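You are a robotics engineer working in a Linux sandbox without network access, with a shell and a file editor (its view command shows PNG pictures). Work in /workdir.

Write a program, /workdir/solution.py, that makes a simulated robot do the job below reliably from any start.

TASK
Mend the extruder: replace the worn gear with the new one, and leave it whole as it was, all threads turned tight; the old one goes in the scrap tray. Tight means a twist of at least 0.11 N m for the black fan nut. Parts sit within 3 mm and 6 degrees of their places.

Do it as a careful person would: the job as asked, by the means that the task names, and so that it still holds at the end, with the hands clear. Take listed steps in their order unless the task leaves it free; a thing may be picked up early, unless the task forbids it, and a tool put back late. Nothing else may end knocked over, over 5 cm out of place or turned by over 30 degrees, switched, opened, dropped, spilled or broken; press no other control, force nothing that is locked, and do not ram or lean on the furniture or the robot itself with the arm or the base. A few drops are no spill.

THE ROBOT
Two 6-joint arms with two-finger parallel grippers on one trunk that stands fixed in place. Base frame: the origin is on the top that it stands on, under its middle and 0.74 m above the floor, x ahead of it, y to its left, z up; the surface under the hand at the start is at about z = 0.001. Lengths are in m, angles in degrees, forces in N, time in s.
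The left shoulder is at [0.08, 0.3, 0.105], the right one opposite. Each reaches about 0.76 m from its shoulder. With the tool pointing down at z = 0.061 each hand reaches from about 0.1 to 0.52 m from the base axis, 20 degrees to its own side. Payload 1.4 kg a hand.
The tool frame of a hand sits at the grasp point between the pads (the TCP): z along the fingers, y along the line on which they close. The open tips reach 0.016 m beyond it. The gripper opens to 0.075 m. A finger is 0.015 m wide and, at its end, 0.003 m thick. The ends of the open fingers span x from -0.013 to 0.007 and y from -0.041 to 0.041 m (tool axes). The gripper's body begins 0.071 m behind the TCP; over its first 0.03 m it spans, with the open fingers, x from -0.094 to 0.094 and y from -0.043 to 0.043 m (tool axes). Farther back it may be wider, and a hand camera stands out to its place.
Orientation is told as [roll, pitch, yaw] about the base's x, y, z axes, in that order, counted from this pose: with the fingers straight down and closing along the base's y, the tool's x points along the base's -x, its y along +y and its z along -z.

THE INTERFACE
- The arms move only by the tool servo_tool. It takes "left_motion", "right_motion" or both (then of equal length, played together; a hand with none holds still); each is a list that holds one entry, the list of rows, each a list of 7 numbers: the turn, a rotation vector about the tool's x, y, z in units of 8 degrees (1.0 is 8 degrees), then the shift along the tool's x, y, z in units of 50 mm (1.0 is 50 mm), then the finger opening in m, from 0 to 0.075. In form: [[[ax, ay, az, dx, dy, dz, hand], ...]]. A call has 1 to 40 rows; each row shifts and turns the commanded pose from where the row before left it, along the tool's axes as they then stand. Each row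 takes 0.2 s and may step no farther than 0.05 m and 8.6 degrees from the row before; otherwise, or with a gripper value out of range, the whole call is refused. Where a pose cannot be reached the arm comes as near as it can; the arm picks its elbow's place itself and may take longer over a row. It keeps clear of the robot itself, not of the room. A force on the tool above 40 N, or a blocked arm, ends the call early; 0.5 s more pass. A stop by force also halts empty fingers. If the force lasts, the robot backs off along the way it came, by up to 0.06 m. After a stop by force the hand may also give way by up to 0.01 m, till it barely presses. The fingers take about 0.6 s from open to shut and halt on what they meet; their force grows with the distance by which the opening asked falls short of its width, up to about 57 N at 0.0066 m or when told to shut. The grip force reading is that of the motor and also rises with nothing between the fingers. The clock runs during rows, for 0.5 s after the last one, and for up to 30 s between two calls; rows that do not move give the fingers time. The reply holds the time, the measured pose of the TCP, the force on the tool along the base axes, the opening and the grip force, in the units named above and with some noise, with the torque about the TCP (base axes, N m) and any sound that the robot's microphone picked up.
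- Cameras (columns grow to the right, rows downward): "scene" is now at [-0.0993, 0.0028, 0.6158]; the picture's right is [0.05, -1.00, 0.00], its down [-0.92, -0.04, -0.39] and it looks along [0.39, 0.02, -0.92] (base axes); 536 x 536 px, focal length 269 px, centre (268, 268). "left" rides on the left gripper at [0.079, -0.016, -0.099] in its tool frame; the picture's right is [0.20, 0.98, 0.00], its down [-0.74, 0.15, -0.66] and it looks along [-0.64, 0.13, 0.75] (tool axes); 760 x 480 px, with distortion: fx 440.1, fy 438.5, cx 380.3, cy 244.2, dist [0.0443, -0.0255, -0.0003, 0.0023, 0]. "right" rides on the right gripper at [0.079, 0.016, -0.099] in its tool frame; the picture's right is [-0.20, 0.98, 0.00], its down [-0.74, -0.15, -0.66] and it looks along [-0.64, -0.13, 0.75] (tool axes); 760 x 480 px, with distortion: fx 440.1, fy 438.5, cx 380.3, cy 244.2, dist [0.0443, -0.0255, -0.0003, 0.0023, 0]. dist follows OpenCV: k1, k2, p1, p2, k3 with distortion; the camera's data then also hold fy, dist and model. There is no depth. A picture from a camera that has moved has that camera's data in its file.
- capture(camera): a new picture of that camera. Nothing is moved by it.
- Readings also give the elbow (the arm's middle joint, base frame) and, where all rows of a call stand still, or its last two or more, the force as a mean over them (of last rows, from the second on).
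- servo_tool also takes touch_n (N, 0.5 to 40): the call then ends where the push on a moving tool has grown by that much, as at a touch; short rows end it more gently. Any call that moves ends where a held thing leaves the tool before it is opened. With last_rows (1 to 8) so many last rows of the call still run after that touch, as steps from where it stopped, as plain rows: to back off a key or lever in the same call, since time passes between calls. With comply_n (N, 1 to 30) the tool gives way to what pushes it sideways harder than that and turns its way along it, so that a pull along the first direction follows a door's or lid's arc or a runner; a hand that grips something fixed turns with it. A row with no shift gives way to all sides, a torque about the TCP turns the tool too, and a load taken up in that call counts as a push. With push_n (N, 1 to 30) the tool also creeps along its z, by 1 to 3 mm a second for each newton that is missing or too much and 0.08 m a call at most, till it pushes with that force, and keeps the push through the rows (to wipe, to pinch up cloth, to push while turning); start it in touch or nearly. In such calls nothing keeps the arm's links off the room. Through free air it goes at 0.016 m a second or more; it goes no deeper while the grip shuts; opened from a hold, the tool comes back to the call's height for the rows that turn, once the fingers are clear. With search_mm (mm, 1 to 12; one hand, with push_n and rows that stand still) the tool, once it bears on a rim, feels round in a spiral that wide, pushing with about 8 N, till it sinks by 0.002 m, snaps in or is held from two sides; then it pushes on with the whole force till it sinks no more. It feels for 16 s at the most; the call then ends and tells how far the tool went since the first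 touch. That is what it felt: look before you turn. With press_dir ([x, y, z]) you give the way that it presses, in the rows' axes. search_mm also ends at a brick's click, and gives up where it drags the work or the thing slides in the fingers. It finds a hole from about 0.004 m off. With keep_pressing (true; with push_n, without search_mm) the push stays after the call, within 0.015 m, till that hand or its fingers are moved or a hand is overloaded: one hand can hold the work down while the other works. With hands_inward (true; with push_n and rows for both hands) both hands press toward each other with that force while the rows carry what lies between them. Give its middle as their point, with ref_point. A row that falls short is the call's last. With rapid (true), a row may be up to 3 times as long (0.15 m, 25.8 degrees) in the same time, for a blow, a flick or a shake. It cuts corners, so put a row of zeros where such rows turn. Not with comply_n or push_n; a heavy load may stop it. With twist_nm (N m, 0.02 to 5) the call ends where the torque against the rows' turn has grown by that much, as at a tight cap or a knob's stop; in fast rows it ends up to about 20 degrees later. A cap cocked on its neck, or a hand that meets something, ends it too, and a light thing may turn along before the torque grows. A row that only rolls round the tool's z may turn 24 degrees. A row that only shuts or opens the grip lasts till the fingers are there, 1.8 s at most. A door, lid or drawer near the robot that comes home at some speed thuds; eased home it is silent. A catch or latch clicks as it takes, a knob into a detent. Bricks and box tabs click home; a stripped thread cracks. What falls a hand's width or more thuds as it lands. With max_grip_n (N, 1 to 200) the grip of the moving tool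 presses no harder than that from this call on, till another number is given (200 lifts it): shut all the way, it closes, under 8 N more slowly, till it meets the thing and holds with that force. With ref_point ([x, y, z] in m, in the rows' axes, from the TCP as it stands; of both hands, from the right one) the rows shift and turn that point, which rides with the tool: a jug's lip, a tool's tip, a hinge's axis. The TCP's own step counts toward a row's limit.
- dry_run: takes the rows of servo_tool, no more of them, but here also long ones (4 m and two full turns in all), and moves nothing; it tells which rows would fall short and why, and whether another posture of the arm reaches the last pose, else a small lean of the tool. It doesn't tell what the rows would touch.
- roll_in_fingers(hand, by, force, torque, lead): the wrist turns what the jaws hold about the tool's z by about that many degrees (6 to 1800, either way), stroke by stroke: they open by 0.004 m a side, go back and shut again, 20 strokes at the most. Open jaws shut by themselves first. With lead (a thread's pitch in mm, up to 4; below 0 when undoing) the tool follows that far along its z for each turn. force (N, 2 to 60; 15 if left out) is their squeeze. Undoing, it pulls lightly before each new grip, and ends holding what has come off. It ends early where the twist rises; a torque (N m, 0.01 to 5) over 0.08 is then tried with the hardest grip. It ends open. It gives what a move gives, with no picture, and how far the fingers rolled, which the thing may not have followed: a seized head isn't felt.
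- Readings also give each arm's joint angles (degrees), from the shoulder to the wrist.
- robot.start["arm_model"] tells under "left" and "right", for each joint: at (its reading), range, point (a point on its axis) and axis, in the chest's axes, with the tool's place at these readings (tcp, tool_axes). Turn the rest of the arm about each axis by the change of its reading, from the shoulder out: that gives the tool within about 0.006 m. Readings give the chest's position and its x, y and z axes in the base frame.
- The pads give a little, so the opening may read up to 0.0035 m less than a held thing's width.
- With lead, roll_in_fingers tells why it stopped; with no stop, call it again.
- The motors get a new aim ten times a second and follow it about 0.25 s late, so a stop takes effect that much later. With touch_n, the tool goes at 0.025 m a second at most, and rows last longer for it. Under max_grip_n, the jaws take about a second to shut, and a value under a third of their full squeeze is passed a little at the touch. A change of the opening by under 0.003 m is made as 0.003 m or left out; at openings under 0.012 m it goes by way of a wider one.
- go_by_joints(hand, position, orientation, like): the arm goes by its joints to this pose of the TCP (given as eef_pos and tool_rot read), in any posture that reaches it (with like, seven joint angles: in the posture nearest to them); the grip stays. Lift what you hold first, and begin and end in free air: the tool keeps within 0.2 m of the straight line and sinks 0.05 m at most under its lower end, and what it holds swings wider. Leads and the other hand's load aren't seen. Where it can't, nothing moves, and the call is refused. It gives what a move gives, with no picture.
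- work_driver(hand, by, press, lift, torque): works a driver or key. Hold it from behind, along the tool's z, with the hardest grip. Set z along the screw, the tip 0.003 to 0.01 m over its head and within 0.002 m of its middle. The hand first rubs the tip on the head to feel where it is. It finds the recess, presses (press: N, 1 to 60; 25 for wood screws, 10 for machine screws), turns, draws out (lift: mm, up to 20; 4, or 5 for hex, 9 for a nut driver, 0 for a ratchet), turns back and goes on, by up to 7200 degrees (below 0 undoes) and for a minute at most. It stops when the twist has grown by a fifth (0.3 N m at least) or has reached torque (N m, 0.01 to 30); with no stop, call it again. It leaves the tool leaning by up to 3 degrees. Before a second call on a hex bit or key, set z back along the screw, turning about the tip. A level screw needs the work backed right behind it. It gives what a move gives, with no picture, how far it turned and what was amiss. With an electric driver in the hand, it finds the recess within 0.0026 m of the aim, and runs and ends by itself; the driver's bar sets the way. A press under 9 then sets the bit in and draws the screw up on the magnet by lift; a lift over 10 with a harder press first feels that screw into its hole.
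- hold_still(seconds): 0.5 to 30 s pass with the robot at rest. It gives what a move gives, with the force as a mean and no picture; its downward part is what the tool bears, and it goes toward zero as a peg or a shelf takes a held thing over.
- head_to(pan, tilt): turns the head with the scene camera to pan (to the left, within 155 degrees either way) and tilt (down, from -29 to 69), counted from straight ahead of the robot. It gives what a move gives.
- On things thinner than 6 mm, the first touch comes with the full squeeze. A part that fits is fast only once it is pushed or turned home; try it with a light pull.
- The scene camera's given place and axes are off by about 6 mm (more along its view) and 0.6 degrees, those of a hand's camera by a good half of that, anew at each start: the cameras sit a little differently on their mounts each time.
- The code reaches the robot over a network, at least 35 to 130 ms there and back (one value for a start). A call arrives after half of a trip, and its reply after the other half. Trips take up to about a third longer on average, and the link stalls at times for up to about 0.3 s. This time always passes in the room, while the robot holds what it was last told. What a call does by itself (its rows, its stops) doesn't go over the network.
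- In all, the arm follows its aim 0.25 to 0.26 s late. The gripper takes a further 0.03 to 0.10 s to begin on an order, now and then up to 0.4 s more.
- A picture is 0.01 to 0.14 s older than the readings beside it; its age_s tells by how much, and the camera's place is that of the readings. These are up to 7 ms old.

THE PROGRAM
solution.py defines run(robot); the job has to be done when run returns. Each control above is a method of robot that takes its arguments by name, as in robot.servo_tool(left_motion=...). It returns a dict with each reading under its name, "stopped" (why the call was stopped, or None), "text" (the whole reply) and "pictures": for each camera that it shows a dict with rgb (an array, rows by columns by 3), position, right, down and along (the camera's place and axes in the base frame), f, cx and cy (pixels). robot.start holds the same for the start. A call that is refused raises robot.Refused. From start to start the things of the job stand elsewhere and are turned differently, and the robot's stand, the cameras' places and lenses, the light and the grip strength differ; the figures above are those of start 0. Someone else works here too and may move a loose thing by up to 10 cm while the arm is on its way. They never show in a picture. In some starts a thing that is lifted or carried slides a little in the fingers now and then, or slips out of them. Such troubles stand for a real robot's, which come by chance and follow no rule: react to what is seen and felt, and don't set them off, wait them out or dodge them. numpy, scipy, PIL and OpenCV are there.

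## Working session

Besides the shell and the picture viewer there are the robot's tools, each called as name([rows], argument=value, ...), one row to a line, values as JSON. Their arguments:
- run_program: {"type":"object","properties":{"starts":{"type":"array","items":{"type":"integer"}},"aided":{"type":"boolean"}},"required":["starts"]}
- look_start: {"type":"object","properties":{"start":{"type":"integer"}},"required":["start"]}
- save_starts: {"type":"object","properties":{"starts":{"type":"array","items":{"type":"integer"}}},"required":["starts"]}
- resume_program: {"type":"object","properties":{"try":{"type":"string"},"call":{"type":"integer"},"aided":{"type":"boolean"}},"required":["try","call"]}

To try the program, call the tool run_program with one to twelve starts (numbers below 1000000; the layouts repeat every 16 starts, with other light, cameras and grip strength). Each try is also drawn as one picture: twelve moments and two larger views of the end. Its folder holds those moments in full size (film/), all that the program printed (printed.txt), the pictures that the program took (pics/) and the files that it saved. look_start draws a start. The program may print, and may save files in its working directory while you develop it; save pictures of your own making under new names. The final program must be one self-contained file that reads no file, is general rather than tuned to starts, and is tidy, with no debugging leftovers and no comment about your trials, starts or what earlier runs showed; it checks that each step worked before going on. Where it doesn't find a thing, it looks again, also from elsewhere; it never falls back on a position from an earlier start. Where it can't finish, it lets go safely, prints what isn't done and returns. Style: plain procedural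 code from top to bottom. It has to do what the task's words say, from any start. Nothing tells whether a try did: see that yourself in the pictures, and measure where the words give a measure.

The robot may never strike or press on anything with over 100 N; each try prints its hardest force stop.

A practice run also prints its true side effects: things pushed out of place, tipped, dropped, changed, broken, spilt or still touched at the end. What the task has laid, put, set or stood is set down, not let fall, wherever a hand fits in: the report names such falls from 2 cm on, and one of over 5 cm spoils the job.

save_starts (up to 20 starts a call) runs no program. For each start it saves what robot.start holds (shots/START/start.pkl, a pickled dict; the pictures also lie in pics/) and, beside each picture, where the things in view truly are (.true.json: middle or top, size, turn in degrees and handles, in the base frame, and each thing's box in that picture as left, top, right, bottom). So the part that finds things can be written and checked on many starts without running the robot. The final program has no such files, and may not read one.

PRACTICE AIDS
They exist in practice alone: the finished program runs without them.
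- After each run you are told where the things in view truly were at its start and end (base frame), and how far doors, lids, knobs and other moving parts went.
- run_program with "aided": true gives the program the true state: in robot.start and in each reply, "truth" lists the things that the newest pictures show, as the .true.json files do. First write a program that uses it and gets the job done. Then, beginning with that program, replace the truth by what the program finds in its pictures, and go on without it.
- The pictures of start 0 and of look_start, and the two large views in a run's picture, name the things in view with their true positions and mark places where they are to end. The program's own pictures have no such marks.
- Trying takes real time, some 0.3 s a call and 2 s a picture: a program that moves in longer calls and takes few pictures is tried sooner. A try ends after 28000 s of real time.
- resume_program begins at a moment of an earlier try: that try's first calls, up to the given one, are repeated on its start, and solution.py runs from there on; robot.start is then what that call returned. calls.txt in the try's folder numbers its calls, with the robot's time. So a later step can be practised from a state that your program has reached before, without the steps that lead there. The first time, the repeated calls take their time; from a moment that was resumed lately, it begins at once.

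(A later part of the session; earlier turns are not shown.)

```bash
cd /workdir; rm -f dev/fit_*.jpg; cat dev/p1.py dev/p2.py
```

```text
"""Mend the extruder: strip it, scrap the worn gear, fit the new one and build it up again.

One arm does the work, a part at a time. It first measures its own errors against the extruder, and
looks again before every grasp and after every release. Lengths are in metres, and poses are 4 x 4
matrices. A "read" pose is what the motors report, every other pose is a true one.
"""
from types import SimpleNamespace

import cv2
import numpy as np
from scipy import fft
from scipy.optimize import least_squares
from scipy.spatial.transform import Rotation

MM = 0.001
DEG = np.pi / 180
UP = np.array([0.0, 0.0, 1.0])
OPEN = 0.075

# The extruder in its own frame, whose origin lies under the motor shaft at table level.
STUDS = np.array([[0.016, -0.016], [-0.016, 0.016]])
STUD_TOP = 0.125
SHAFT_TOP = 0.082
BOARD = (0.040, 0.060, 0.0108)
MOTOR = (0.028, 0.028)
PITCH = 0.7 * MM
HOVER = 0.132

# The table with or without a mat on it, and the scrap tray's half length, half width and rim.
FLOOR = 0.001
TRAY = (0.054, 0.042, 0.023)
TRAY_FLOOR = 0.006

# The hand keeps this far from the robot's mast and arm bases, and goes no farther behind the extruder.
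MAST, ARM_BASE, LEAFLET = 0.05, 0.072, 0.21

# The grip in N, the twist to tighten to in N m (well over the 0.11 asked for), and angles in degrees.
GRIP = 30
TIGHT = 0.19
STROKE = 120
LEANS = (0, 6, 12, 18, 24)
TURNS = (0, 25, -25, 50, -50, 75, -75, 100, -100)

# The fingers in the tool frame with the jaws shut: outer front edge and inner back edge.
TIP = 0.017
FINGER_FRONT = np.array([[5.6, 2.8, 15.2], [5.6, 7.5, -11], [5.7, 25.2, -53]]) * MM
FINGER_BACK = np.array([[-6.1, 0, 15.2], [-10.1, 0, 11], [-20, 0, -1], [-55.3, 2.7, -39]]) * MM

# Colour steps across an edge (inside minus outside); ANY takes every kind of step.
ANY, LIGHT, YELLOW, WOOD, RED, BLUE, STEEL = np.array(
    [[0, 0, 0], [0.4, 0.4, 0.4], [0.5, 0.5, -1], [0.8, 0.2, -0.7], [1, -0.6, -0.4], [-1, -0.2, 1.2], [-0.5, 0, 1]])

job = SimpleNamespace()


class Mishap(Exception):
    """A step went wrong, but may be tried again."""


class Trouble(Exception):
    """The job cannot be finished."""


# ---------------------------------------------------------------- poses

def pose(p=(0, 0, 0), rotvec=(0, 0, 0)):
    T = np.eye(4)
    T[:3, :3] = cv2.Rodrigues(np.array(rotvec, float))[0]
    T[:3, 3] = p
    return T


def inv(T):
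    return np.linalg.inv(T)


def apply(T, points):
    return np.asarray(points) @ T[:3, :3].T + T[:3, 3]


def turn_of(T):
    return Rotation.from_matrix(T[:3, :3]).as_rotvec()


def shifted(T, d):
    return pose(d) @ T


def turned(T, rotvec, about):
    return pose(about, rotvec) @ pose(-np.asarray(about)) @ T


def between(A, B, s):
    T = pose(rotvec=turn_of(B @ inv(A)) * s) @ A
    T[:3, 3] = A[:3, 3] + s * (B[:3, 3] - A[:3, 3])
    return T


def over(P, size, points):
    """Which points lie over a rectangle at pose P, whose half sides begin size."""
    return (np.abs(apply(inv(P), points)[..., :2]) < size[:2]).all(-1)


def upright(p, yaw):
    return pose(p, UP * yaw * DEG)


def yaw_of(T):
    return np.arctan2(T[1, 0] - T[0, 1], T[0, 0] + T[1, 1]) / DEG


def tilt_of(T):
    return np.arccos(np.clip(T[2, 2], -1, 1)) / DEG


def wrapped(angle, period=360):
    return (angle + period / 2) % period - period / 2


def hand_pose(tip, yaw, lean=0.0):
    """Fingertips at tip, the camera looking along yaw, the fingers leaning forward from plumb."""
    return upright(tip, yaw) @ pose(rotvec=(0, np.pi - lean * DEG, 0)) @ pose((0, 0, -TIP))


def tip_of(T):
    return apply(T, (0, 0, TIP))


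def facing(T):
    """The yaw of a hand's pose."""
    return np.arctan2(-T[0, 1], T[1, 1]) / DEG


# ---------------------------------------------------------------- arms

def make_arm(side):
    model = job.robot.start["arm_model"][side]
    used = [0, 1, 3, 4, 5, 6]
    chest = np.array(job.robot.start["chest position"])
    arm = SimpleNamespace(side=side, zero=np.array(model["at"])[used] * DEG, home=np.eye(4))
    arm.range = np.array(model["range"])[used] * DEG
    arm.points = np.array(model["point"])[used] + chest
    arm.axes = np.array(model["axis"])[used]
    arm.axes /= np.linalg.norm(arm.axes, axis=1, keepdims=True)
    arm.home[:3, :3] = Rotation.from_matrix(np.array(model["tool_axes"]).T).as_matrix()
    arm.home[:3, 3] = np.array(model["tcp"]) + chest
    arm.errors = np.zeros(16)
    arm.sightings = []
    arm.rest = None
    arm.opening = OPEN
    arm.held = None
    return arm


def reading(arm, name):
    return np.array(job.reply[f"{arm.side}_{name}"])


def width(arm):
    return float(reading(arm, "grip_width"))


def read_pose(arm):
    rot = Rotation.from_euler("xyz", reading(arm, "tool_rot"), degrees=True).as_rotvec()
    return pose(reading(arm, "eef_pos"), rot) @ pose(rotvec=(0, np.pi, 0))


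def forward(arm, q):
    """The tool's pose at joint angles q, and its Jacobian."""
    T = np.eye(4)
    axes, points = [], []
    for axis, point, angle in zip(arm.axes, arm.points, q - arm.zero):
        axes.append(T[:3, :3] @ axis)
        points.append(apply(T, point))
        step = pose(rotvec=axis * angle)
        step[:3, 3] = point - step[:3, :3] @ point
        T = T @ step
    T = T @ arm.home
    return T, np.c_[np.cross(axes, T[:3, 3] - points), axes].T


def bearing_of(arm, point):
    """The direction in which the arm reaches out to a point."""
    return np.arctan2(point[1] - arm.points[0, 1], point[0] - arm.points[0, 0]) / DEG


def joints(arm, target):
    """Joint angles for a pose as the motors read it; None where the arm is too short."""
    heading = bearing_of(arm, apply(target, (-0.043, 0, -0.167)))
    roll = wrapped(facing(target) - heading)
    q = np.array([heading * arm.axes[0, 2], 12, 86, 70, 90, roll * arm.axes[5, 2]]) * DEG
    for _ in range(16):
        T, jacobian = forward(arm, q)
        miss = np.r_[target[:3, 3] - T[:3, 3], turn_of(target @ inv(T))]
        if np.abs(miss).max() < 1e-6:
            return q
        step = np.linalg.solve(jacobian.T @ jacobian + 1e-6 * np.eye(6), jacobian.T @ miss)
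        q = q + step * min(1, 0.4 / np.abs(step).max())
    return None


def joint_errors(q, errors):
    sag = errors[6:9] * (np.sin(np.cumsum(q[1:4])) - (0.2, 1, 0))
    return errors[:6] + np.r_[0, sag, 0, 0]


def modelled(arm, q, errors):
    """Where the tool truly is, given joint offsets, sag and the offsets of base and tool."""
    T = pose(errors[9:12]) @ forward(arm, q + joint_errors(q, errors))[0] @ pose(errors[12:15])
    return turned(T, UP * errors[15], T[:3, 3])


def true_of(arm, read):
    q = joints(arm, read)
    if q is None:
        return read
    T = modelled(arm, q, arm.errors)
    if arm.rest is not None:
        place, fix = arm.rest
        T = between(T, fix @ T, np.exp(-np.sum((T[:3, 3] - place) ** 2) / 0.08 ** 2))
    return T


def read_of(arm, target):
    read = target
    for _ in range(4):
        read = read @ inv(true_of(arm, read)) @ target
    return read


def where(arm):
    return true_of(arm, read_pose(arm))


def leeway(arm, q):
    """Degrees left to the nearest joint limit; negative beyond it."""
    return min((q - arm.range[:, 0]).min(), (arm.range[:, 1] - q).min(), q[2] - 25 * DEG) / DEG


def slack(arm, target):
    q = joints(arm, shifted(target, -arm.errors[9:12]))
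    return -90.0 if q is None else leeway(arm, q - joint_errors(q, arm.errors))


def learn(arm, read, true):
    """Refit the arm's errors to all sightings; what is left of the newest holds near it."""
    arm.sightings.append((joints(arm, read), true))
    spread = np.r_[[2 * DEG] * 6, [1 * DEG] * 3, 8 * MM, 8 * MM, 4 * MM, [1.5 * MM] * 3, 1 * DEG]

    def misses(x):
        out = [x]
        for q, seen in arm.sightings[:5] + arm.sightings[5:][-10:]:
            T = modelled(arm, q, x * spread)
            out += [(tip_of(T) - tip_of(seen)) / (0.4 * MM), turn_of(T @ inv(seen)) / (0.2 * DEG)]
        return np.concatenate(out)

    arm.errors = least_squares(misses, arm.errors / spread, max_nfev=4).x * spread
    arm.rest = true[:3, 3], true @ inv(modelled(arm, arm.sightings[-1][0], arm.errors))
# ---------------------------------------------------------------- pictures

def prepare(picture):
    view = SimpleNamespace(rgb=picture["rgb"], pose=np.eye(4))
    axes = np.column_stack([picture["right"], picture["down"], picture["along"]])
    view.pose[:3, :3] = Rotation.from_matrix(axes).as_matrix()
    view.pose[:3, 3] = picture["position"]
    view.focal = np.array([picture["f"], picture.get("fy", picture["f"])])
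    view.centre = np.array([picture["cx"], picture["cy"]]) - 0.5
    view.dist = np.array(picture.get("dist", np.zeros(5)), float)
    view.smooth = cv2.GaussianBlur(view.rgb.astype(np.float32), (0, 0), 0.8)
    view.slopes = [cv2.Sobel(view.smooth, -1, 1 - k, k, ksize=1) / 2 for k in (0, 1)]
    view.free = np.zeros(view.rgb.shape[:2], np.uint8)
    view.free[6:-4, 4:-4] = 1
    return view


def capture(camera):
    return prepare(job.robot.capture(camera=camera)["pictures"][camera])


def pixels(view, points):
    points = apply(inv(view.pose), points)
    depth = np.maximum(points[..., 2], 0.01)
    x, y = np.clip(points[..., 0] / depth, -1.5, 1.5), np.clip(points[..., 1] / depth, -1.5, 1.5)
    k1, k2, p1, p2, k3 = view.dist
    r2 = x * x + y * y
    gain = 1 + r2 * (k1 + r2 * (k2 + r2 * k3))
    bent = [x * gain + 2 * p1 * x * y + p2 * (r2 + 2 * x * x),
            y * gain + 2 * p2 * x * y + p1 * (r2 + 2 * y * y)]
    return np.stack(bent, -1) * view.focal + view.centre


def mask_out(view, points, margin=3):
    hull = cv2.convexHull(pixels(view, points).round().astype(np.int32))
    cv2.fillConvexPoly(view.free, hull, 0)
    cv2.polylines(view.free, [hull], True, 0, 2 * margin + 1)


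def unmasked(view, uv):
    height, width = view.free.shape
    at = np.clip(uv.round(), 0, (width - 1, height - 1)).astype(int)
    return view.free[at[..., 1], at[..., 0]] > 0


def colours(view, points):
    return cv2.remap(view.smooth, pixels(view, points).astype(np.float32), None, cv2.INTER_LINEAR)


def look(arm):
    """A picture of the hand's camera, with its true pose and the fingers masked out."""
    view = capture(arm.side)
    view.read = view.pose @ inv(arm.told_mount)
    view.tool = true_of(arm, view.read)
    view.pose = view.tool @ arm.mount
    front = np.r_[FINGER_FRONT, FINGER_FRONT * (1, 0, 1)]
    for piece in (np.r_[front[[0, 1, 3, 4]], FINGER_BACK[:3]], np.r_[front[[1, 2, 4, 5]], FINGER_BACK[2:]]):
        for sign in (1, -1):
            mask_out(view, apply(view.tool, (piece + (0, width(arm) / 2, 0)) * (1, sign, 1)))
    view.free[380:] = 0
    return view


def from_above(view, centre, reach, step):
    """The picture as seen from straight above the level of centre; x runs down the rows."""
    span = np.arange(-reach, reach, step)
    places = np.stack(np.meshgrid(span, span, [0.0], indexing="ij"), -1)[:, :, 0] + centre
    return cv2.GaussianBlur(colours(view, places), (0, 0), 0.8), unmasked(view, pixels(view, places)), places


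# ---------------------------------------------------------------- edge models
# An edge model has a row for each point: place, direction (the inside lies to its left, seen from
# above) and colour step. A solid is (x, y, foot, top, radius) or (x, y, foot, top, half x, half y).

def line(a, b, n, colour=ANY):
    a, b = np.array(a, float), np.array(b, float)
    share = (np.arange(n) + 0.5) / n
    return np.c_[a + np.outer(share, b - a), np.tile(np.r_[(b - a) / np.linalg.norm(b - a), colour], (n, 1))]


def arc(centre, radius, n, colour=ANY, start=0, end=360):
    t = (start + (end - start) * (np.arange(n) + 0.5) / n) * DEG
    out = np.c_[np.cos(t), np.sin(t), 0 * t]
    return np.c_[centre + radius * out, np.sign(end - start) * np.cross(UP, out), np.tile(colour, (n, 1))]


def box(hx, hy, z, n, colour=ANY, inset=1.5 * MM):
    corners = np.array([[-hx, -hy, z], [hx, -hy, z], [hx, hy, z], [-hx, hy, z]])
    sides = []
    for a, b in zip(corners, np.roll(corners, -1, 0)):
        cut = inset * (b - a) / np.linalg.norm(b - a)
        sides.append(line(a + cut, b - cut, n, colour))
    return np.vstack(sides)


def flanks(centre, radius, foot, top, eye, n, colour=ANY):
    """The two outlines of an upright cylinder as seen from eye."""
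    to = eye[:2] - centre
    way, half = np.arctan2(to[1], to[0]), np.arccos(min(radius / np.linalg.norm(to), 1))
    right, left = (centre + radius * np.array([np.cos(t), np.sin(t)]) for t in (way + half, way - half))
    return np.r_[line([*right, foot], [*right, top], n, colour), line([*left, top], [*left, foot], n, colour)]


def dome(centre, radius, eye, n):
    """The upper outline of a ball as seen from eye."""
    to = eye - centre
    T = upright(centre, np.arctan2(to[1], to[0]) / DEG) @ pose(rotvec=(0, np.arccos(to[2] / np.linalg.norm(to)), 0))
    return moved(T, arc((0, 0, 0), radius, n, ANY, 130, 230))


def moved(T, edges):
    return np.c_[apply(T, edges[:, :3]), edges[:, 3:6] @ T[:3, :3].T, edges[:, 6:]]


def hidden(points, eye, solids, skin=0.3 * MM):
    """Which points the solids hide from eye."""
    ray = eye - points + 1e-9
    out = np.zeros(len(points), bool)
    for x, y, foot, top, *size in solids:
        rel = points - (x, y, (foot + top) / 2)
        half = np.array([size[0], size[-1], (top - foot) / 2]) - skin
        ends = np.sort([(-half - rel) / ray, (half - rel) / ray], axis=0)
        enter, leave = ends[0].max(1), ends[1].min(1)
        if len(size) == 1:
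            a, b = (ray[:, :2] ** 2).sum(1), (rel[:, :2] * ray[:, :2]).sum(1)
            root = np.sqrt(np.maximum(b * b - a * ((rel[:, :2] ** 2).sum(1) - half[0] ** 2), 0))
            enter, leave = np.maximum(enter, (-b - root) / a), np.minimum(leave, (-b + root) / a)
        out |= leave > np.maximum(enter, 0)
    return out


def outline(view, edges):
    """The pixels of an edge model, and their inward normals."""
    uv = pixels(view, edges[:, :3])
    along = pixels(view, edges[:, :3] + 0.1 * MM * edges[:, 3:6]) - uv
    along /= np.linalg.norm(along, axis=1, keepdims=True) + 1e-12
    return uv, np.c_[along[:, 1], -along[:, 0]]


def contrast(view, uv, normals, steps):
    """How strongly each edge point's colour step shows at its row of trial pixels."""
    grid = uv.astype(np.float32)
    rise = sum(cv2.remap(view.slopes[k], grid, None, cv2.INTER_LINEAR) * normals[:, None, k:k + 1] for k in (0, 1))
    strength = np.where(steps.any(1)[:, None], (rise * steps[:, None]).sum(2), 0.6 * np.linalg.norm(rise, axis=2))
    return np.maximum(strength, 0) * unmasked(view, uv)


def nearest_edges(view, uv, normals, steps, reach):
    """The distance along its normal from each point to the best edge near it, and that edge's strength."""
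    s = np.arange(-reach - 0.5, reach + 0.6, 0.5)
    r = contrast(view, uv[:, None] + s[:, None] * normals[:, None], normals, steps)
    peak = (r[:, 1:-1] >= r[:, :-2]) & (r[:, 1:-1] > r[:, 2:]) & (r[:, :-2] * r[:, 2:] > 0)
    merit = peak * np.sqrt(r[:, 1:-1]) * np.exp(-(s[1:-1] / reach) ** 2)
    i, k = np.arange(len(r)), merit.argmax(1) + 1
    a, b, c = r[i, k - 1], r[i, k], r[i, k + 1]
    return s[k] + 0.25 * (a - c) / np.minimum(a - 2 * b + c, -1e-6), b * (merit.max(1) > 0)


def fit(view, edges, pivot, spread, sweep=0, reaches=(5, 4, 3, 2, 2)):
    """Move an edge model onto the picture's edges; returns that move and the share of edges found.

    spread is the doubt in the model's six freedoms (mm and degrees, along and about the axes of
    pivot), and sweep the pixels by which it may be off as a whole.
    """
    spread = np.array(spread) * np.repeat([MM, DEG], 3)

    def move(x):
        return pivot @ pose(x[:3] * spread[:3], x[3:] * spread[3:]) @ inv(pivot)

    def slopes(x, uv):
        return np.stack([pixels(view, apply(move(x + 0.01 * e), edges[:, :3])) - uv for e in np.eye(6)], 2) / 0.01

    x = np.zeros(6)
    if len(edges) < 6:
        return np.eye(4), 0.0
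    if sweep:
        uv, normals = outline(view, edges)
        span = np.arange(-sweep, sweep + 0.1, 1.5)
        offsets = np.stack(np.meshgrid(span, span), -1).reshape(-1, 2)
        few = slice(None, None, len(edges) // 200 + 1)
        merit = np.sqrt(contrast(view, uv[few, None] + offsets, normals[few], edges[few, 6:])).sum(0)
        J = slopes(x, uv).mean(0)
        x = J.T @ np.linalg.solve(J @ J.T + 0.1 * np.eye(2), offsets[merit.argmax()])
    for reach in reaches:
        uv, normals = outline(view, moved(move(x), edges))
        off, strength = nearest_edges(view, uv, normals, edges[:, 6:], reach)
        J = np.einsum("nk,nkj->nj", normals, slopes(x, uv))
        dx = np.zeros(6)
        for _ in range(4):
            weight = np.clip(strength / 4, 0, 1) / (1 + ((off - J @ dx) / (reach / 4)) ** 2) / (reach / 3) ** 2
            dx = np.linalg.solve(J.T @ (J * weight[:, None]) + np.eye(6), J.T @ (weight * off) - x)
        x = x + dx
    found = (np.abs(off - J @ dx) < 0.8) & (strength > 1.2)
    return move(x), found.sum() / max(unmasked(view, uv).sum(), 0.4 * len(edges))


def along_sight(view, P, point, expected, doubt):
    """Slide P along the line of sight through its point, nearer to where that point is expected.

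    A picture tells a thing's direction well and its distance badly. doubt is how far, in mm, the
    expected place may be off level and in height, and how far the measured distance may be off.
    """
    seen = apply(P, point)
    ray = (seen - view.pose[:3, 3]) / np.linalg.norm(seen - view.pose[:3, 3])
    weights = 1 / np.array([doubt[0], doubt[0], doubt[1]]) ** 2
    return shifted(P, ray * (weights * ray @ (expected - seen)) / (weights * ray @ ray + 1 / doubt[2] ** 2))


def matches(view, edges, centre, reach, yaws, step, count=1, apart=3 * MM):
    """The best places and yaws for a flat edge model, standing at the level of centre."""
    top = edges[0, 2] * UP
    picture, valid, places = from_above(view, centre + top, reach, step)
    rise = np.gradient(picture, axis=0) + 1j * np.gradient(picture, axis=1)
    size = fft.next_fast_len(len(picture) + int(np.abs(edges[:, :2]).max() * 1.5 / step))
    fields = []
    for colour in np.unique(edges[:, 6:], axis=0):
        field, order = (rise @ colour, 1) if colour.any() else ((rise * rise).mean(2), 2)
        field = (valid * field / (np.abs(field) + 1.5 ** order)).astype(np.complex64)
        fields.append((edges[(edges[:, 6:] == colour).all(1)], order, fft.fft2(field, (size, size))))
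    scores = []
    for yaw in yaws:
        total = 0
        for chosen, order, spectrum in fields:
            chosen = moved(upright((0, 0, 0), yaw), chosen)
            stamp = np.zeros((size, size), np.complex64)
            np.add.at(stamp, tuple((chosen[:, :2] / step).round().astype(int).T), (1j * chosen[:, 3] - chosen[:, 4]) ** order)
            total = total + spectrum * np.conj(fft.fft2(stamp))
        scores.append(fft.ifft2(total).real[:len(picture), :len(picture)] / len(edges))
    score, turn = np.max(scores, 0), np.argmax(scores, 0)
    best = []
    for _ in range(count):
        row, column = np.unravel_index(score.argmax(), score.shape)
        best.append((upright(places[row, column] - top, yaws[turn[row, column]]), score[row, column]))
        cv2.circle(score, (int(column), int(row)), int(apart / step), -1, -1)
    return best
```

```bash
cd /workdir; cat dev/p3.py dev/p4.py
```

```text
# ---------------------------------------------------------------- the parts
# A part's own frame has its origin in the middle of its foot.

def holes(z, radius, colour, corners=((1, 1), (-1, -1), (1, -1), (-1, 1))):
    return np.vstack([arc((0.016 * x, 0.016 * y, z), radius, 8, -colour) for x, y in corners])


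def guard_face(z):
    quarter = [arc(UP * z, r * MM, n, YELLOW, a, b) for r, n, a, b in
               ((3.8, 2, 65, 25), (5.95, 3, 22, 68), (10.25, 5, 78, 12), (12.45, 6, 10, 80), (16.7, 7, 82, 8))]
    for near, far in ((7 * MM, 9 * MM), (13.3 * MM, 15.5 * MM)):
        quarter += [line((near, -1.1 * MM, z), (far, -1.1 * MM, z), 2, YELLOW),
                    line((far, 1.1 * MM, z), (near, 1.1 * MM, z), 2, YELLOW)]
    quarters = [moved(upright((0, 0, 0), 90 * k), np.vstack(quarter)) for k in range(4)]
    return np.vstack(quarters + [holes(z, 2.3 * MM, YELLOW), box(0.0205, 0.0205, z, 10, YELLOW)])


def fan_face(z):
    return np.vstack([box(0.0205, 0.0205, z, 12), holes(z, 2.5 * MM, ANY), arc(UP * z, 17.4 * MM, 20),
                      arc(UP * z, 7.57 * MM, 32, LIGHT)])


def sink_face(z):
    fins = []
    for y in np.array([-19.95, -10.38, -6.92, -3.46, 0, 3.46, 6.92, 10.38, 19.95]) * MM:
        fins += [line((-0.018, y - 0.76 * MM, z), (0.018, y - 0.76 * MM, z), 5, LIGHT),
                 line((0.018, y + 0.76 * MM, z), (-0.018, y + 0.76 * MM, z), 5, LIGHT),
                 line((0.0205, y - 0.3 * MM, z), (0.0205, y + 0.3 * MM, z), 3, LIGHT),
                 line((-0.0205, y + 0.3 * MM, z), (-0.0205, y - 0.3 * MM, z), 3, LIGHT)]
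    return np.vstack(fins)


def cover_face(z):
    return np.vstack([box(0.021, 0.021, z, 14, RED), holes(z, 2.55 * MM, ANY), arc(UP * z, 3.17 * MM, 10)])


def bearing_face(z):
    return np.vstack([arc(UP * z, 7.96 * MM, 20), arc(UP * z, 6.55 * MM, 24, BLUE), arc(UP * z, 4.2 * MM, 16, -BLUE)])


def gear_face(z):
    return np.vstack([arc(UP * z, 8.65 * MM, 36), arc(UP * z, 2.8 * MM, 14, -LIGHT)])


def nut_face(z):
    return np.vstack([arc(UP * z, 8.3 * MM, 32), arc(UP * z, 2.2 * MM, 12, -LIGHT)])


def make_part(name, face, half, height, seat, bite):
    """bite is how far under the part's top the fingertips take hold."""
    part = SimpleNamespace(name=name, half=half * MM, height=height * MM, bite=bite * MM, seat=pose(seat))
    part.kind = face.__name__.replace("_face", "")
    part.face = face(part.height)
    part.round = part.half < 0.015
    part.period = 180 if part.kind == "sink" else 90
    part.opening = 2 * part.half + (0.014 if not part.round else 0.009 if part.kind == "nut" else 0.006)
    part.mouth, part.clear = (SHAFT_TOP, 0.102) if part.kind in ("gear", "bearing") else (STUD_TOP, HOVER)
    part.place, part.pose, part.tight = "seat", job.extruder @ part.seat, False
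    return part


def make_parts():
    """The new gear, and then the extruder's parts from the bottom up."""
    parts = [make_part("new gear", gear_face, 8.65, 14, (0, 0, 0.055), 6),
             make_part("worn gear", gear_face, 8.65, 14, (0, 0, 0.055), 4),
             make_part("bearing", bearing_face, 8, 8, (0, 0, 0.069), 5),
             make_part("cover", cover_face, 21, 8, (0, 0, 0.078), 6),
             make_part("heat sink", sink_face, 20.6, 11, (0, 0, 0.086), 8),
             make_part("fan", fan_face, 20.5, 10, (0, 0, 0.097), 7),
             make_part("fan guard", guard_face, 20.5, 6, (0, 0, 0.107), 3.5),
             make_part("far nut", nut_face, 8.35, 12, (*STUDS[0], 0.113), 8),
             make_part("near nut", nut_face, 8.35, 12, (*STUDS[1], 0.113), 8)]
    parts[0].place, parts[0].pose = "lost", job.extruder @ pose((-0.1, 0, FLOOR))
    return parts


def solid_of(part, at=(0, 0, 0)):
    return (at[0], at[1], at[2], at[2] + part.height, *[part.half] * (1 if part.round else 2))


def corners_of(part, P):
    ring = arc((0, 0, 0), part.half, 12) if part.round else box(part.half, part.half, 0, 4, inset=-0.3 * part.half)
    ring = np.clip(ring[:, :3], -part.half, part.half)
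    return apply(P, np.r_[ring, ring + UP * part.height])


def part_edges(part, P, view):
    """The edges that a part at pose P shows to a camera."""
    eye = apply(inv(P), view.pose[:3, 3])
    if part.round:
        foot, colour = (3 * MM, -LIGHT) if part.kind == "nut" else (0, ANY)
        way = np.arctan2(eye[1], eye[0]) / DEG
        sides = np.r_[arc(UP * foot, part.half, 16, colour, way - 80, way + 80),
                      flanks(np.zeros(2), part.half, foot, part.height, eye, 4, colour)]
    else:
        sides = box(part.half, part.half, 0, 12)
        if part.kind == "sink":
            sides = np.r_[sides, holes(3 * MM, 2.7 * MM, ANY)]
            sides = sides[(sides[:, 2] == 0) | (sides[:, 0] * eye[0] > 0)]
        sides = sides[(sides[:, 2] > 0) | ~hidden(sides[:, :3], eye, [solid_of(part)])]
    return moved(P, np.r_[part.face, sides])


def ring_colour(view, P, radius):
    ring = apply(P, arc((0, 0, 0), radius, 24)[:, :3])
    shown = colours(view, ring[None])[0][unmasked(view, pixels(view, ring))]
    return np.median(shown, axis=0) + 3 if len(shown) else np.ones(3)


def looks_like(part, P, view):
    """Whether a thing at P has the colour that tells a part from others of its shape."""
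    red, green, blue = ring_colour(view, P @ pose(UP * part.height), (5.4 if part.round else 19) * MM)
    dark = red < min(1.8 * blue, 150) and blue < 1.6 * red
    brassy = red > min(1.4 * blue, 150) and red > blue and green > 0.55 * red
    return {"bearing": blue > 1.15 * red, "gear": brassy, "nut": dark, "fan": dark}.get(part.kind, True)


# ---------------------------------------------------------------- the extruder

def stacked(loose=None, rise=None):
    """The seated parts and their poses on the extruder; a loose one is left out, or put in above its seat."""
    stack = [(part, part.seat) for part in job.parts if part.place == "seat" and part is not loose]
    return stack if rise is None else stack + [(loose, shifted(loose.seat, UP * rise))]


def extruder_solids(stack):
    solids = [(0, 0, 0.010, 0.024, 0.0255, 0.0255), (0, 0, 0.024, 0.055, 0.021, 0.021), (0, 0, 0.055, SHAFT_TOP, 0.0025),
              (0.0005, -0.0145, 0.055, 0.068, 0.005), (-0.0025, 0.0165, 0.055, 0.067, 0.0075, 0.004),
              (0, 0.025, 0.057, 0.065, 0.004, 0.005)]
    for stud in STUDS:
        solids += [(*stud, 0.055, 0.078, 0.0045), (*stud, 0.078, 0.122, 0.002)]
    return solids + [solid_of(part, P[:3, 3]) for part, P in stack]


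def in_view(view, edges, stack):
    """The edges that the extruder does not hide."""
    home = inv(job.extruder)
    return edges[~hidden(apply(home, edges[:, :3]), apply(home, view.pose[:3, 3]), extruder_solids(stack))]


def board_edges():
    return box(*BOARD, 16, WOOD, 6 * MM)


def extruder_edges(view, stack):
    eye = apply(inv(job.extruder), view.pose[:3, 3])
    flange = box(0.0211, 0.0211, 0.055, 14, RED)
    flange[(np.cross(flange[:, 3:6], UP) * (eye - flange[:, :3])).sum(1) > 0, 2] = 0.053
    edges = [board_edges(), flange, box(0.0211, 0.0211, 0.0432, 10, ANY, 6 * MM)]
    edges += [arc((0, y, 0.0113), 4.25 * MM, 10, STEEL) for y in (0.048, -0.048)]
    for stud in STUDS:
        edges += [arc((*stud, 0.078), 4.5 * MM, 14), flanks(stud, 1.8 * MM, 0.082, 0.111, eye, 8),
                  flanks(stud, 2.03 * MM, 0.115, 0.122, eye, 6), dome(np.r_[stud, 0.1226], 2 * MM, eye, 6)]
    edges = [moved(job.extruder, np.vstack(edges))]
    edges += [part_edges(part, job.extruder @ P, view) for part, P in stack if part.kind != "nut"]
    return in_view(view, np.vstack(edges), stack)
# ---------------------------------------------------------------- room to move

def hand_points(arm, opening):
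    """Points on the hand, its camera and what it holds, in the tool frame."""
    fingers = [line(a, b, 3)[:, :3] for edge in (FINGER_FRONT, FINGER_BACK) for a, b in zip(edge, edge[1:])]
    fingers = np.vstack(fingers + [FINGER_FRONT, FINGER_BACK]) + (0, opening / 2, 0)
    body = [(x, y, z) for x in np.linspace(-0.094, 0.11, 8) for y in (-0.05, -0.017, 0.017, 0.05) for z in (-0.071, -0.125)]
    load = corners_of(arm.held, arm.hold) if arm.held else np.zeros((0, 3))
    return np.vstack([fingers, fingers * (1, -1, 1), body, load])


def obstacles(without):
    """What stands about, as upright boxes with rounded corners: pose, half x, half y, top, radius."""
    things = [(job.extruder, 0.02, 0.02, STUD_TOP, 0.006), (np.eye(4), 0, 0, 1, MAST)]
    if without is None or without.place != "table" or not over(job.extruder, BOARD, without.pose[:3, 3]):
        things.append((job.extruder, *BOARD, 0))
    things += [(pose((0.06, side * 0.3, 0)), 0, 0, 0.3, ARM_BASE) for side in (1, -1)]
    for k in range(4):
        long, short = TRAY[k % 2], TRAY[1 - k % 2]
        things.append((job.tray @ upright((0, 0, 0), 90 * k) @ pose((0, short, 0)), long, 0, TRAY[2], 0.003))
    for part in job.parts:
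        if part.place == "table" and part is not without:
            flat = 0 if part.round else part.half
            things.append((part.pose, flat, flat, part.pose[2, 3] + part.height, part.half - flat))
    return things


def gaps(points, without=None):
    """How far each point stays from the obstacles and from the leaflet, which leans back behind the work."""
    gap = LEAFLET + 0.25 * points[:, 2] - apply(inv(job.extruder), points)[:, 0]
    for P, half_x, half_y, top, radius in obstacles(without):
        outside = np.maximum(np.abs(apply(inv(P), points)[:, :2]) - (half_x, half_y), 0)
        gap = np.minimum(gap, np.maximum(np.linalg.norm(outside, axis=1) - radius, points[:, 2] - top))
    return gap


def room(arm, T, rise, part):
    """How well the hand fits at a pose, open for a part, and up to rise above it; 1 is ample."""
    points = hand_points(arm, part.opening)
    fits = min(gaps(apply(shifted(T, UP * z), points), part).min() for z in (0, rise)) / 0.012
    return min(fits, reach_of(arm, T, rise)) if fits > 0 and not dead_end(T) else 0


def dead_end(T):
    """Whether the hand has failed before to get to a pose like this one, at any height."""
    return any(np.linalg.norm((T - failed)[:2, 3]) < 0.02 and np.linalg.norm(turn_of(T @ inv(failed))) < 15 * DEG
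               for failed in job.dead_ends)


def reach_of(arm, T, rise):
    return min(slack(arm, shifted(T, UP * z)) for z in (0, rise)) / 3


def first_good(options, merit):
    """The first option with a merit of 1, or else the best one that will do at all."""
    best, most = None, 0.25
    for option in options:
        value = merit(option)
        if value >= 1:
            return option
        if value > most:
            best, most = option, value
    return best


def eased(arm, T):
    """A pose, with the fingers leaning outward as far as the arm needs to reach it."""
    axis = apply(upright((0, 0, 0), bearing_of(arm, T[:3, 3])), (0, -1, 0))
    options = (turned(T, axis * lean * DEG, tip_of(T)) for lean in range(0, 61, 4))
    best = first_good(options, lambda option: slack(arm, option) / 4)
    return T if best is None else best


# ---------------------------------------------------------------- motion

def play(arm, path, **options):
    """Send the tool through read poses, as steps from the first one; returns why it was stopped."""
    rows = [np.r_[turn_of(step) / (8 * DEG), step[:3, 3] / 0.05, arm.opening].tolist() for step in inv(path[:-1]) @ path[1:]]
    for first in range(0, len(rows), 40):
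        job.reply = job.robot.servo_tool(**{f"{arm.side}_motion": [rows[first:first + 40]]}, **options)
        if job.reply["stopped"]:
            break
    if arm.held and width(arm) < 2 * arm.held.half - 0.006:
        arm.held.place, arm.held.pose = "lost", where(arm) @ arm.hold
        name, arm.held = arm.held.name, None
        raise Mishap(f"the {name} slipped out of the fingers")
    return job.reply["stopped"]


def steps(A, B, pace):
    return max(np.linalg.norm(B[:3, 3] - A[:3, 3]) / pace, np.linalg.norm(turn_of(inv(A) @ B)) / (7.5 * DEG))


def leg(arm, A, B, straight):
    """Read poses from one true pose to another, straight or by joint angles, gentle at both ends."""
    marks = np.linspace(0, 1, int(steps(A, B, 0.03)) + 2 if straight else 2)
    knots = [joints(arm, read_of(arm, between(A, B, s))) for s in marks]
    if any(q is None for q in knots) or min(leeway(arm, q) for q in knots[1:]) < 0:
        return None

    def sample(shares):
        return [forward(arm, q)[0] for q in np.transpose([np.interp(shares, marks, q) for q in np.transpose(knots)])]

    rough = sample(np.linspace(0, 1, 9))
    count = 8 * max(steps(a, b, 0.03) for a, b in zip(rough, rough[1:]))
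    return sample((1 - np.cos(np.linspace(0, np.pi, int(1.6 * count) + 2))) / 2)


def route(arm, A, B, level, via):
    """Up to a level, across (by way of other poses) and down."""
    a, b = (T if tip_of(T)[2] >= level else eased(arm, shifted(T, UP * (level - tip_of(T)[2]))) for T in (A, B))
    stops = [A, a, *via, b, B]
    legs = [leg(arm, p, q, p is A and q is a or p is b and q is B) for p, q in zip(stops, stops[1:]) if p is not q]
    return None if None in legs else [legs[0][0]] + [T for part in legs for T in part[1:]]


def travel(arm, target):
    """Go through free air to a true pose, by the lowest route that keeps clear of everything."""
    here, points = where(arm), hand_points(arm, width(arm))

    def merit(path):
        if path is None:
            return 0
        clouds = np.array([apply(true_of(arm, T), points) for T in path])
        flat = clouds.reshape(-1, 3)
        gap = np.minimum(gaps(flat), flat[:, 2] - FLOOR).reshape(len(path), -1).min(1)
        wanted = [gap[end] - 0.002 + 0.3 * np.linalg.norm(clouds[:, 0] - clouds[end, 0], axis=1) for end in (0, -1)]
        return 1 + (gap - np.minimum(np.min(wanted, 0), 0.015)).min() / 0.012

    routes = (route(arm, here, target, level, via) for via in ([], [overlook(arm, 0.17)]) for level in (0, 0.06, 0.15, 0.18))
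    path = first_good(routes, merit)
    if path is None: note('NOWAY', tip_of(here), facing(here), tilt_of(here @ pose(rotvec=(0, np.pi, 0))), tip_of(target), facing(target), tilt_of(target @ pose(rotvec=(0, np.pi, 0))), [round(merit(route(arm, here, target, level, via)), 2) for via in ([], [overlook(arm, 0.17)]) for level in (0, 0.06, 0.15, 0.18)])
    if path is None or play(arm, path) or not settle(arm, target, 0.004, 2):
        job.dead_ends = job.dead_ends[-5:] + [target]
        raise Mishap("the hand did not get to where it should")


def overlook(arm, height, turn=0, lean=0, aside=(0, 0)):
    """A pose above the extruder, seen from the arm's side."""
    tip = apply(job.extruder, (*aside, height))
    return eased(arm, hand_pose(tip, bearing_of(arm, tip) + turn, lean))


def slide(arm, target, pace=0.006, **options):
    """Go straight to a true pose; returns why the tool was stopped."""
    here = where(arm)
    shares = np.linspace(0, 1, int(steps(here, target, pace)) + 2)
    return play(arm, [read_of(arm, between(here, target, s)) for s in shares], **options)


def settle(arm, target, within=0.6 * MM, tries=3):
    """Correct the tool's place until the joints' friction leaves it on the target."""
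    for attempt in range(tries + 1):
        here = where(arm)
        miss = np.linalg.norm(tip_of(target) - tip_of(here))
        if miss < within and np.linalg.norm(turn_of(target @ inv(here))) < max(0.6 * DEG, 10 * within):
            return True
        if attempt < tries:
            A, B = read_pose(arm), read_of(arm, between(here, target, 0.6 if attempt and miss < 2 * MM else 1))
            play(arm, [between(A, B, s) for s in np.linspace(0, 1, int(steps(A, B, 0.01)) + 2)] + [B, B])
    return False


def lower(arm, target):
    """Go down to a pose until something bears the tool, twice at one height; returns the height that is left."""
    left = np.inf
    for _ in range(8):
        stopped = slide(arm, target, 0.004, touch_n=4.5)
        before, left = left, where(arm)[2, 3] - target[2, 3]
        state(arm, 'lower %.1f' % (left / MM))
        if not stopped or left < MM or before - left < 0.6 * MM:
            break
    return left


def grip(arm, opening, force=200):
    arm.opening = opening
    play(arm, [np.eye(4)] * 2, max_grip_n=force)
```

```bash
cd /workdir; cat dev/p5.py
```

```text
# ---------------------------------------------------------------- the lie of the land

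def spread_arms(arms):
    """Swing both hands up and outward, where they hide nothing and are in nobody's way."""
    for arm in arms:
        here = where(arm)
        out = turned(shifted(here, UP * 0.05), UP * np.sign(arm.points[0, 1]) * 50 * DEG, arm.points[0])
        if play(arm, leg(arm, here, eased(arm, out), False)):
            raise Trouble("an arm was stopped while it swung aside")


def find_extruder(view):
    """The pose of the wooden board that carries a yellow fan guard."""
    for P, _ in matches(view, board_edges(), np.array([0.3, 0, 0]), 0.36, np.arange(-45, 46, 5), 2 * MM, 8, 0.036):
        guard = from_above(view, apply(P, UP * 0.113), 0.016, 2 * MM)[0].mean((0, 1))
        move, share = fit(view, moved(P, board_edges()), P, (4, 4, 0, 0, 0, 4), 0, (3, 2, 2))
        note('board', P[:3, 3], yaw_of(move @ P), share, guard)
        if share > 0.35 and guard[1] > 1.2 * guard[2] and guard[1] > 0.7 * guard[0]:
            return move @ P
    return None


def find_tray(view, centre, reach, step):
    """The pose of the tray: a patch of its size that is much redder than what lies around it."""
    picture, valid, places = from_above(view, centre * (1, 1, 0) + UP * TRAY[2] / 2, reach, step)
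    red = valid * np.clip(4 * np.log((picture[..., 0] + 5) / (picture[..., 1] + 5)) - 1.8, -1, 1)
    span = np.arange(-int(0.09 / step), int(0.09 / step) + 1) * step
    grid = np.stack(np.meshgrid(span, span, [0.0], indexing="ij"), -1)[:, :, 0]
    best, most = None, 0.35
    for yaw in range(0, 180, 4):
        outside = (np.abs(apply(upright((0, 0, 0), -yaw), grid)[..., :2]) - TRAY[:2]).max(2)
        inside = np.clip(0.5 - outside / 0.016, 0, 1)
        score = cv2.filter2D(red, -1, inside / inside.sum())
        if score.max() > most:
            best, most = upright(places.reshape(-1, 3)[score.argmax()] * (1, 1, 0), yaw), score.max()
    if best is not None: note('tray', best[:3, 3] / MM, yaw_of(best), most)
    return best


def bare_places(view):
    """Places on the table around the extruder, each with its distance from the nearest edge of anything."""
    picture, valid, places = from_above(view, job.extruder[:3, 3], 0.33, 2.5 * MM)
    shade = np.log(picture + 20)
    edges = np.hypot(np.gradient(shade, axis=0), np.gradient(shade, axis=1)).max(2) > 0.035
    bare = cv2.distanceTransform((valid & ~edges).astype(np.uint8), cv2.DIST_L2, 5) * 2.5 * MM
    return np.dstack([places + UP * FLOOR, bare])[8:-8:4, 8:-8:4].reshape(-1, 4)


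def survey():
    """Find the extruder, the tray and the bare parts of the table with the head's camera."""
    for pan, tilt in ((0, 55), (-15, 48), (15, 60), (0, 42)):
        job.reply = job.robot.head_to(pan=pan, tilt=tilt)
        view = capture("scene")
        job.extruder = find_extruder(view)
        if job.extruder is not None:
            job.parts = make_parts()
            job.tray = find_tray(view, job.extruder[:3, 3], 0.36, 2 * MM)
            if job.tray is not None:
                job.bare = bare_places(view)
                return
    raise Trouble("the extruder or the scrap tray is nowhere to be seen")


# ---------------------------------------------------------------- the arm's errors

def finger_edges(opening):
    edges = []
    for sign in (1, -1):
        front, back, end = ((np.array(points) + (0, opening / 2, 0)) * (1, sign, 1) for points in
                            (FINGER_FRONT, FINGER_BACK, np.array([[5.3, 0.5, 16], [5.3, 2, 16]]) * MM))
        edges += [line(front[k], front[k + 1], n) for k, n in enumerate((14, 20))]
        edges += [line(back[k], back[k + 1], n) for k, n in enumerate((3, 8, 20))] + [line(*end, 3)]
    return np.vstack(edges)


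def find_mount(arm):
    """Measure where the camera sits on the hand, from the outline of the open fingers against the leaflet."""
    most = 0
    for turn, lean in ((0.4, 25), (1, 30), (0.7, 38), (0, 32)):
        travel(arm, overlook(arm, 0.165, -turn * bearing_of(arm, job.extruder[:3, 3]), lean))
        job.reply = job.robot.hold_still(seconds=0.5)
        view = capture(arm.side)
        arm.told_mount = inv(read_pose(arm)) @ view.pose
        for depth in (0, -5 * MM, 5 * MM):
            view.pose = arm.told_mount @ pose(UP * depth)
            move, share = fit(view, finger_edges(width(arm)), view.pose, (4, 4, 4, 0.3, 0.3, 0.3), 36, (12, 9, 6, 4, 3, 2, 2))
            if share > most:
                most, arm.mount = share, inv(move) @ view.pose
        note('mount', most, (arm.mount - arm.told_mount)[:3, 3] / MM, turn_of(arm.mount @ inv(arm.told_mount)) / DEG)
        if most > 0.75:
            return
    if most < 0.55:
        raise Trouble("the hand's camera does not show the fingers")


def rises(part, step):
    """The heights above its seat at which a part may have come to rest."""
    return np.arange(0, np.clip(part.pose[2, 3] + 0.002, part.seat[2, 3], part.mouth) - part.seat[2, 3] + MM, step)


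def sight(arm, loose=None, rough=False):
    """Measure the hand's true pose against the extruder, on which a loose part may or may not be.

    Returns the picture, or None if it does not fit.
    """
    view = look(arm)
    free, believed = view.free.copy(), view.pose
    if arm.held:
        mask_out(view, corners_of(arm.held, view.tool @ arm.hold), 6)
    pivot = job.extruder @ pose(UP * max([0.07] + [P[2, 3] for _, P in stacked()]))
    if rough:
        guard = job.parts[-3]
        top = job.extruder @ guard.seat
        P = matches(view, guard.face, top[:3, 3], 0.06, yaw_of(top) + np.arange(-12, 13, 3), 0.6 * MM)[0][0]
        view.pose = top @ inv(P) @ view.pose
        view.pose = inv(fit(view, in_view(view, moved(top, guard.face), stacked()), pivot, (5, 5, 6, 3, 3, 3), 6)[0]) @ view.pose
    doubt = (1.5, 1.5, 1.5, *[1 if rough else 0.4] * 3)
    models = [extruder_edges(view, stacked(loose, rise)) for rise in [None, *(rises(loose, 2 * MM) if loose else [])]]
    fits = [fit(view, edges, pivot, doubt, sweep, reaches) for edges in models
            for sweep, reaches in ((0, (9, 6, 4, 3, 2, 2)), (9, (6, 4, 3, 2, 2)))]
    merits = [share - 0.004 * np.sum(((move @ pivot - pivot)[:3, 3] / MM) ** 2) for move, share in fits]
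    move, share = fits[np.argmax(merits)]
    draw(view, moved(move, models[np.argmax(merits) // 2]), 'sight'); note('   shares', np.array([f[1] for f in fits]))
    view.pose, view.free = inv(move) @ view.pose, free
    note('sight', share, (tip_of(view.pose @ inv(arm.mount)) - tip_of(view.tool)) / MM, turn_of(view.pose @ inv(believed)) / DEG)
    view.tool = view.pose @ inv(arm.mount)
    if share < 0.5:
        return None
    learn(arm, view.read, view.tool)
    return view


def calibrate(arm):
    """Learn the arm's errors from pictures of the extruder, taken from several sides."""
    find_mount(arm)
    stations = [(0.15, 0, 15, (-0.01, 0)), (0.145, 60, 10, (0, 0)), (0.145, -60, 10, (0, 0)),
                (0.142, 0, 0, (-0.03, 0)), (0.142, 0, 20, (0.01, 0)), (0.15, 30, 15, (0, 0)), (0.15, -30, 15, (0, 0))]
    for height, *station in stations:
        travel(arm, overlook(arm, height if arm.sightings else 0.155, *station))
        sight(arm, rough=len(arm.sightings) < 3)
        if len(arm.sightings) == 5:
            note('errors', arm.errors[:9] / DEG, arm.errors[9:15] / MM, arm.errors[15] / DEG)
            return
    if len(arm.sightings) < 3:
        raise Trouble("the hand's camera does not show the extruder")


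# ---------------------------------------------------------------- finding parts

def on_level(part, P, view, level):
    """Where a part that is seen at P truly is if it stands on that level."""
    return along_sight(view, P, UP * part.height, UP * (level + part.height), (1e6, 1e-3, 1))


def spot(part, view, centre, reach, ruled_out=()):
    """The pose of a part that stands on the level of centre, within reach of it, or None."""
    others = [other.pose[:3, 3] for other in job.parts if other is not part and other.place in ("table", "tray")]
    yaws = [0] if part.round else np.arange(0, part.period, 7.5)
    guesses = [P for P, _ in matches(view, part.face, centre, reach, yaws, 0.8 * MM, 12 if reach > 0.05 else 4)]
    yaw, best, most = yaw_of(part.pose), None, 0.64
    for P in guesses + [upright(centre, yaw)]:
        edges = part_edges(part, P, view)
        shown = in_view(view, edges, stacked(part))
        move, share = fit(view, shown, P, (2, 2, 3, 3, 3, 0) if part.round else (2, 2, 3, 1, 1, 4), 0, (4, 3, 2, 2))
        P = on_level(part, move @ P, view, centre[2])
        place = apply(P, UP * part.height) - UP * part.height
        expected = part.place != "lost" and np.linalg.norm(place - part.pose[:3, 3]) < 0.006
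        share = share * min(1.3 * len(shown) / len(edges), 1) + 0.22 * expected
        taken = sum(np.linalg.norm((place - other)[:2]) < 0.008 for other in (*others, *others, *ruled_out)) > 1
        if share > 0.55: note('   spot', part.name, rel(P), yaw_of(P), 'tilt', tilt_of(P), share, taken, looks_like(part, P, view), ring_colour(view, P @ pose(UP * part.height), (5.4 if part.round else 19) * MM))
        if share > most and not taken and not over(job.extruder, MOTOR, place) and (expected or looks_like(part, P, view)):
            best, most = upright(place, yaw + (0 if part.round else wrapped(yaw_of(P) - yaw, part.period))), share
    if best is not None: draw(view, part_edges(part, best, view), 'far' if reach > 0.05 else 'spot')
    return best


def spot_threaded(part, view):
    """The pose of a part that is on its studs or on the shaft, at whatever height, or None."""
    seat = job.extruder @ part.seat
    if not part.round:
        seat = seat @ upright((0, 0, 0), yaw_of(inv(seat) @ part.pose) - wrapped(yaw_of(inv(seat) @ part.pose), part.period))
    best, most = None, 0.6
    for rise in rises(part, 1.5 * MM):
        P = shifted(seat, UP * rise)
        edges = in_view(view, part_edges(part, P, view), stacked(part))
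        move, share = fit(view, edges, P, (0.3, 0.3, 1, 2, 2, 0 if part.round else 1), 0, (3, 2, 2))
        if share > most:
            best, most = along_sight(view, move @ P, UP * part.height, apply(P, UP * part.height), (0.5, 1e6, 1.5)), share
    if best is not None: draw(view, part_edges(part, best, view), 'thr'); note('   threaded', part.name, rel(best), tilt_of(best), most)
    return best


def check_extruder(arm, part):
    """Look for a part on the extruder, from the present pose and then from others; says whether it is there."""
    for turn in (None, 0, 45, -45):
        if turn is not None:
            travel(arm, overlook(arm, 0.14, turn, 8))
        view = sight(arm, part)
        P = view and spot_threaded(part, view)
        truth(part)
        if P is not None:
            home = P[2, 3] - part.seat[2, 3] < 2.2 * MM and tilt_of(P) < 4.5
            part.place, part.pose = "seat" if home else "threaded", P
            return True
    part.place = "lost"
    return False


def viewpoint(arm, point, turn=0):
    """A high pose from which the camera sees a point of the table clear of the fingers, or None."""
    aim = (-0.022, 0, 0.168) if arm.held else (-0.07, 0, 0.15)

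    def options():
        for lean in (0, 12, 24, 36, 48):
            for yaw in bearing_of(arm, point) + turn + np.array([0, 30, -30, 60, -60, 90, -90]):
                T = hand_pose(point, yaw, lean)
                yield shifted(T, point - apply(T, aim))

    def merit(T):
        eye, fits = (T @ arm.mount)[:3, 3], gaps(apply(T, hand_points(arm, OPEN))).min() / 0.02
        blocked = hidden(apply(inv(job.extruder), [point]), apply(inv(job.extruder), eye), extruder_solids(stacked()), -0.01)[0]
        return 0 if blocked or fits <= 0 or dead_end(T) else min(fits, slack(arm, T) / 4)

    return first_good(options(), merit)


def search_places(near):
    """Points of the table to look at, the nearest first."""
    grid = apply(job.extruder, [(x, y, FLOOR) for x in (-0.19, -0.08, 0.03, 0.13) for y in np.arange(-0.325, 0.33, 0.13)])
    return [near * (1, 1, 0) + UP * FLOOR] + sorted(grid, key=lambda point: np.linalg.norm(point - near))


def arrives(arm, target):
    try:
        travel(arm, target)
    except Mishap:
        back_off(arm)
        return False
    return True


def search(arm, part):
    """Find a part that is not where it was thought to be."""
    grip(arm, OPEN)
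    near = part.pose[:3, 3]
    if np.linalg.norm((near - job.extruder[:3, 3])[:2]) < 0.04 and check_extruder(arm, part):
        return
    for turn in (0, 50):
        for point in search_places(near):
            T = viewpoint(arm, point, turn)
            if T is None or not arrives(arm, T):
                continue
            view = look(arm)
            P = spot(part, view, point, 0.13, () if turn else job.letdowns)
            truth(part)
            if P is not None:
                raised = on_level(part, P, view, BOARD[2])
                part.place, part.pose = "table", raised if over(job.extruder, BOARD, raised[:3, 3]) else P
                return
    raise Trouble(f"the {part.name} is nowhere to be seen")


def check_hold(arm, view):
    """Measure how the held part sits in the fingers, where it can only have slid or swung."""
    part, most = arm.held, 0
    hinge, start = view.tool @ pose((0, 0, TIP - part.bite / 2)), view.tool @ arm.hold
    for sink, swing in ((0, 0), (3, 0), (0, 12), (0, -12), (3, 12), (3, -12), (6, 0), (0, 25), (0, -25), (-3, 0)):
        P = hinge @ pose(UP * sink * MM, (0, swing * DEG, 0)) @ inv(hinge) @ start
        move, share = fit(view, part_edges(part, P, view), hinge, (1.5, 0.5, 2, 0.1, 4, 0.1 if part.round else 1), 0, (5, 3, 2, 2))
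        if share > most:
            most, seen = share, move @ P
        if most > 0.72:
            break
    if most < 0.45:
        raise Mishap(f"the {part.name} cannot be made out in the fingers")
    swing = turn_of(inv(hinge) @ seen @ inv(start) @ hinge)[1]
    note('   swing', swing / DEG)
    if abs(swing) < (4 if part.round else 2) * DEG:
        seen = turned(seen, -swing * hinge[:3, 1], apply(seen, UP * part.height))
        seen = fit(view, part_edges(part, seen, view), hinge, (1.5, 0.5, 2, 0, 0, 0), 0, (2, 2))[0] @ seen
    top, expected = UP * part.height, apply(start, UP * part.height)
    kept = along_sight(view, seen, top, expected, (0.7, 0.4, 3))
    slid = np.linalg.norm(apply(kept, top) - expected) > 1.3 * MM
    note('   by size', (apply(seen, top) - expected) / MM, 'slid' if slid else '')
    seen = along_sight(view, seen, top, expected, (0.7, 3, 2)) if slid else kept
    note('hold', part.name, most, (seen - start)[:3, 3] / MM, turn_of(seen @ inv(start)) / DEG, 'at', rel(seen), 'tilt', tilt_of(seen)); truth(part)
    draw(view, part_edges(part, seen, view), 'hold')
    arm.hold = inv(view.tool) @ seen
```

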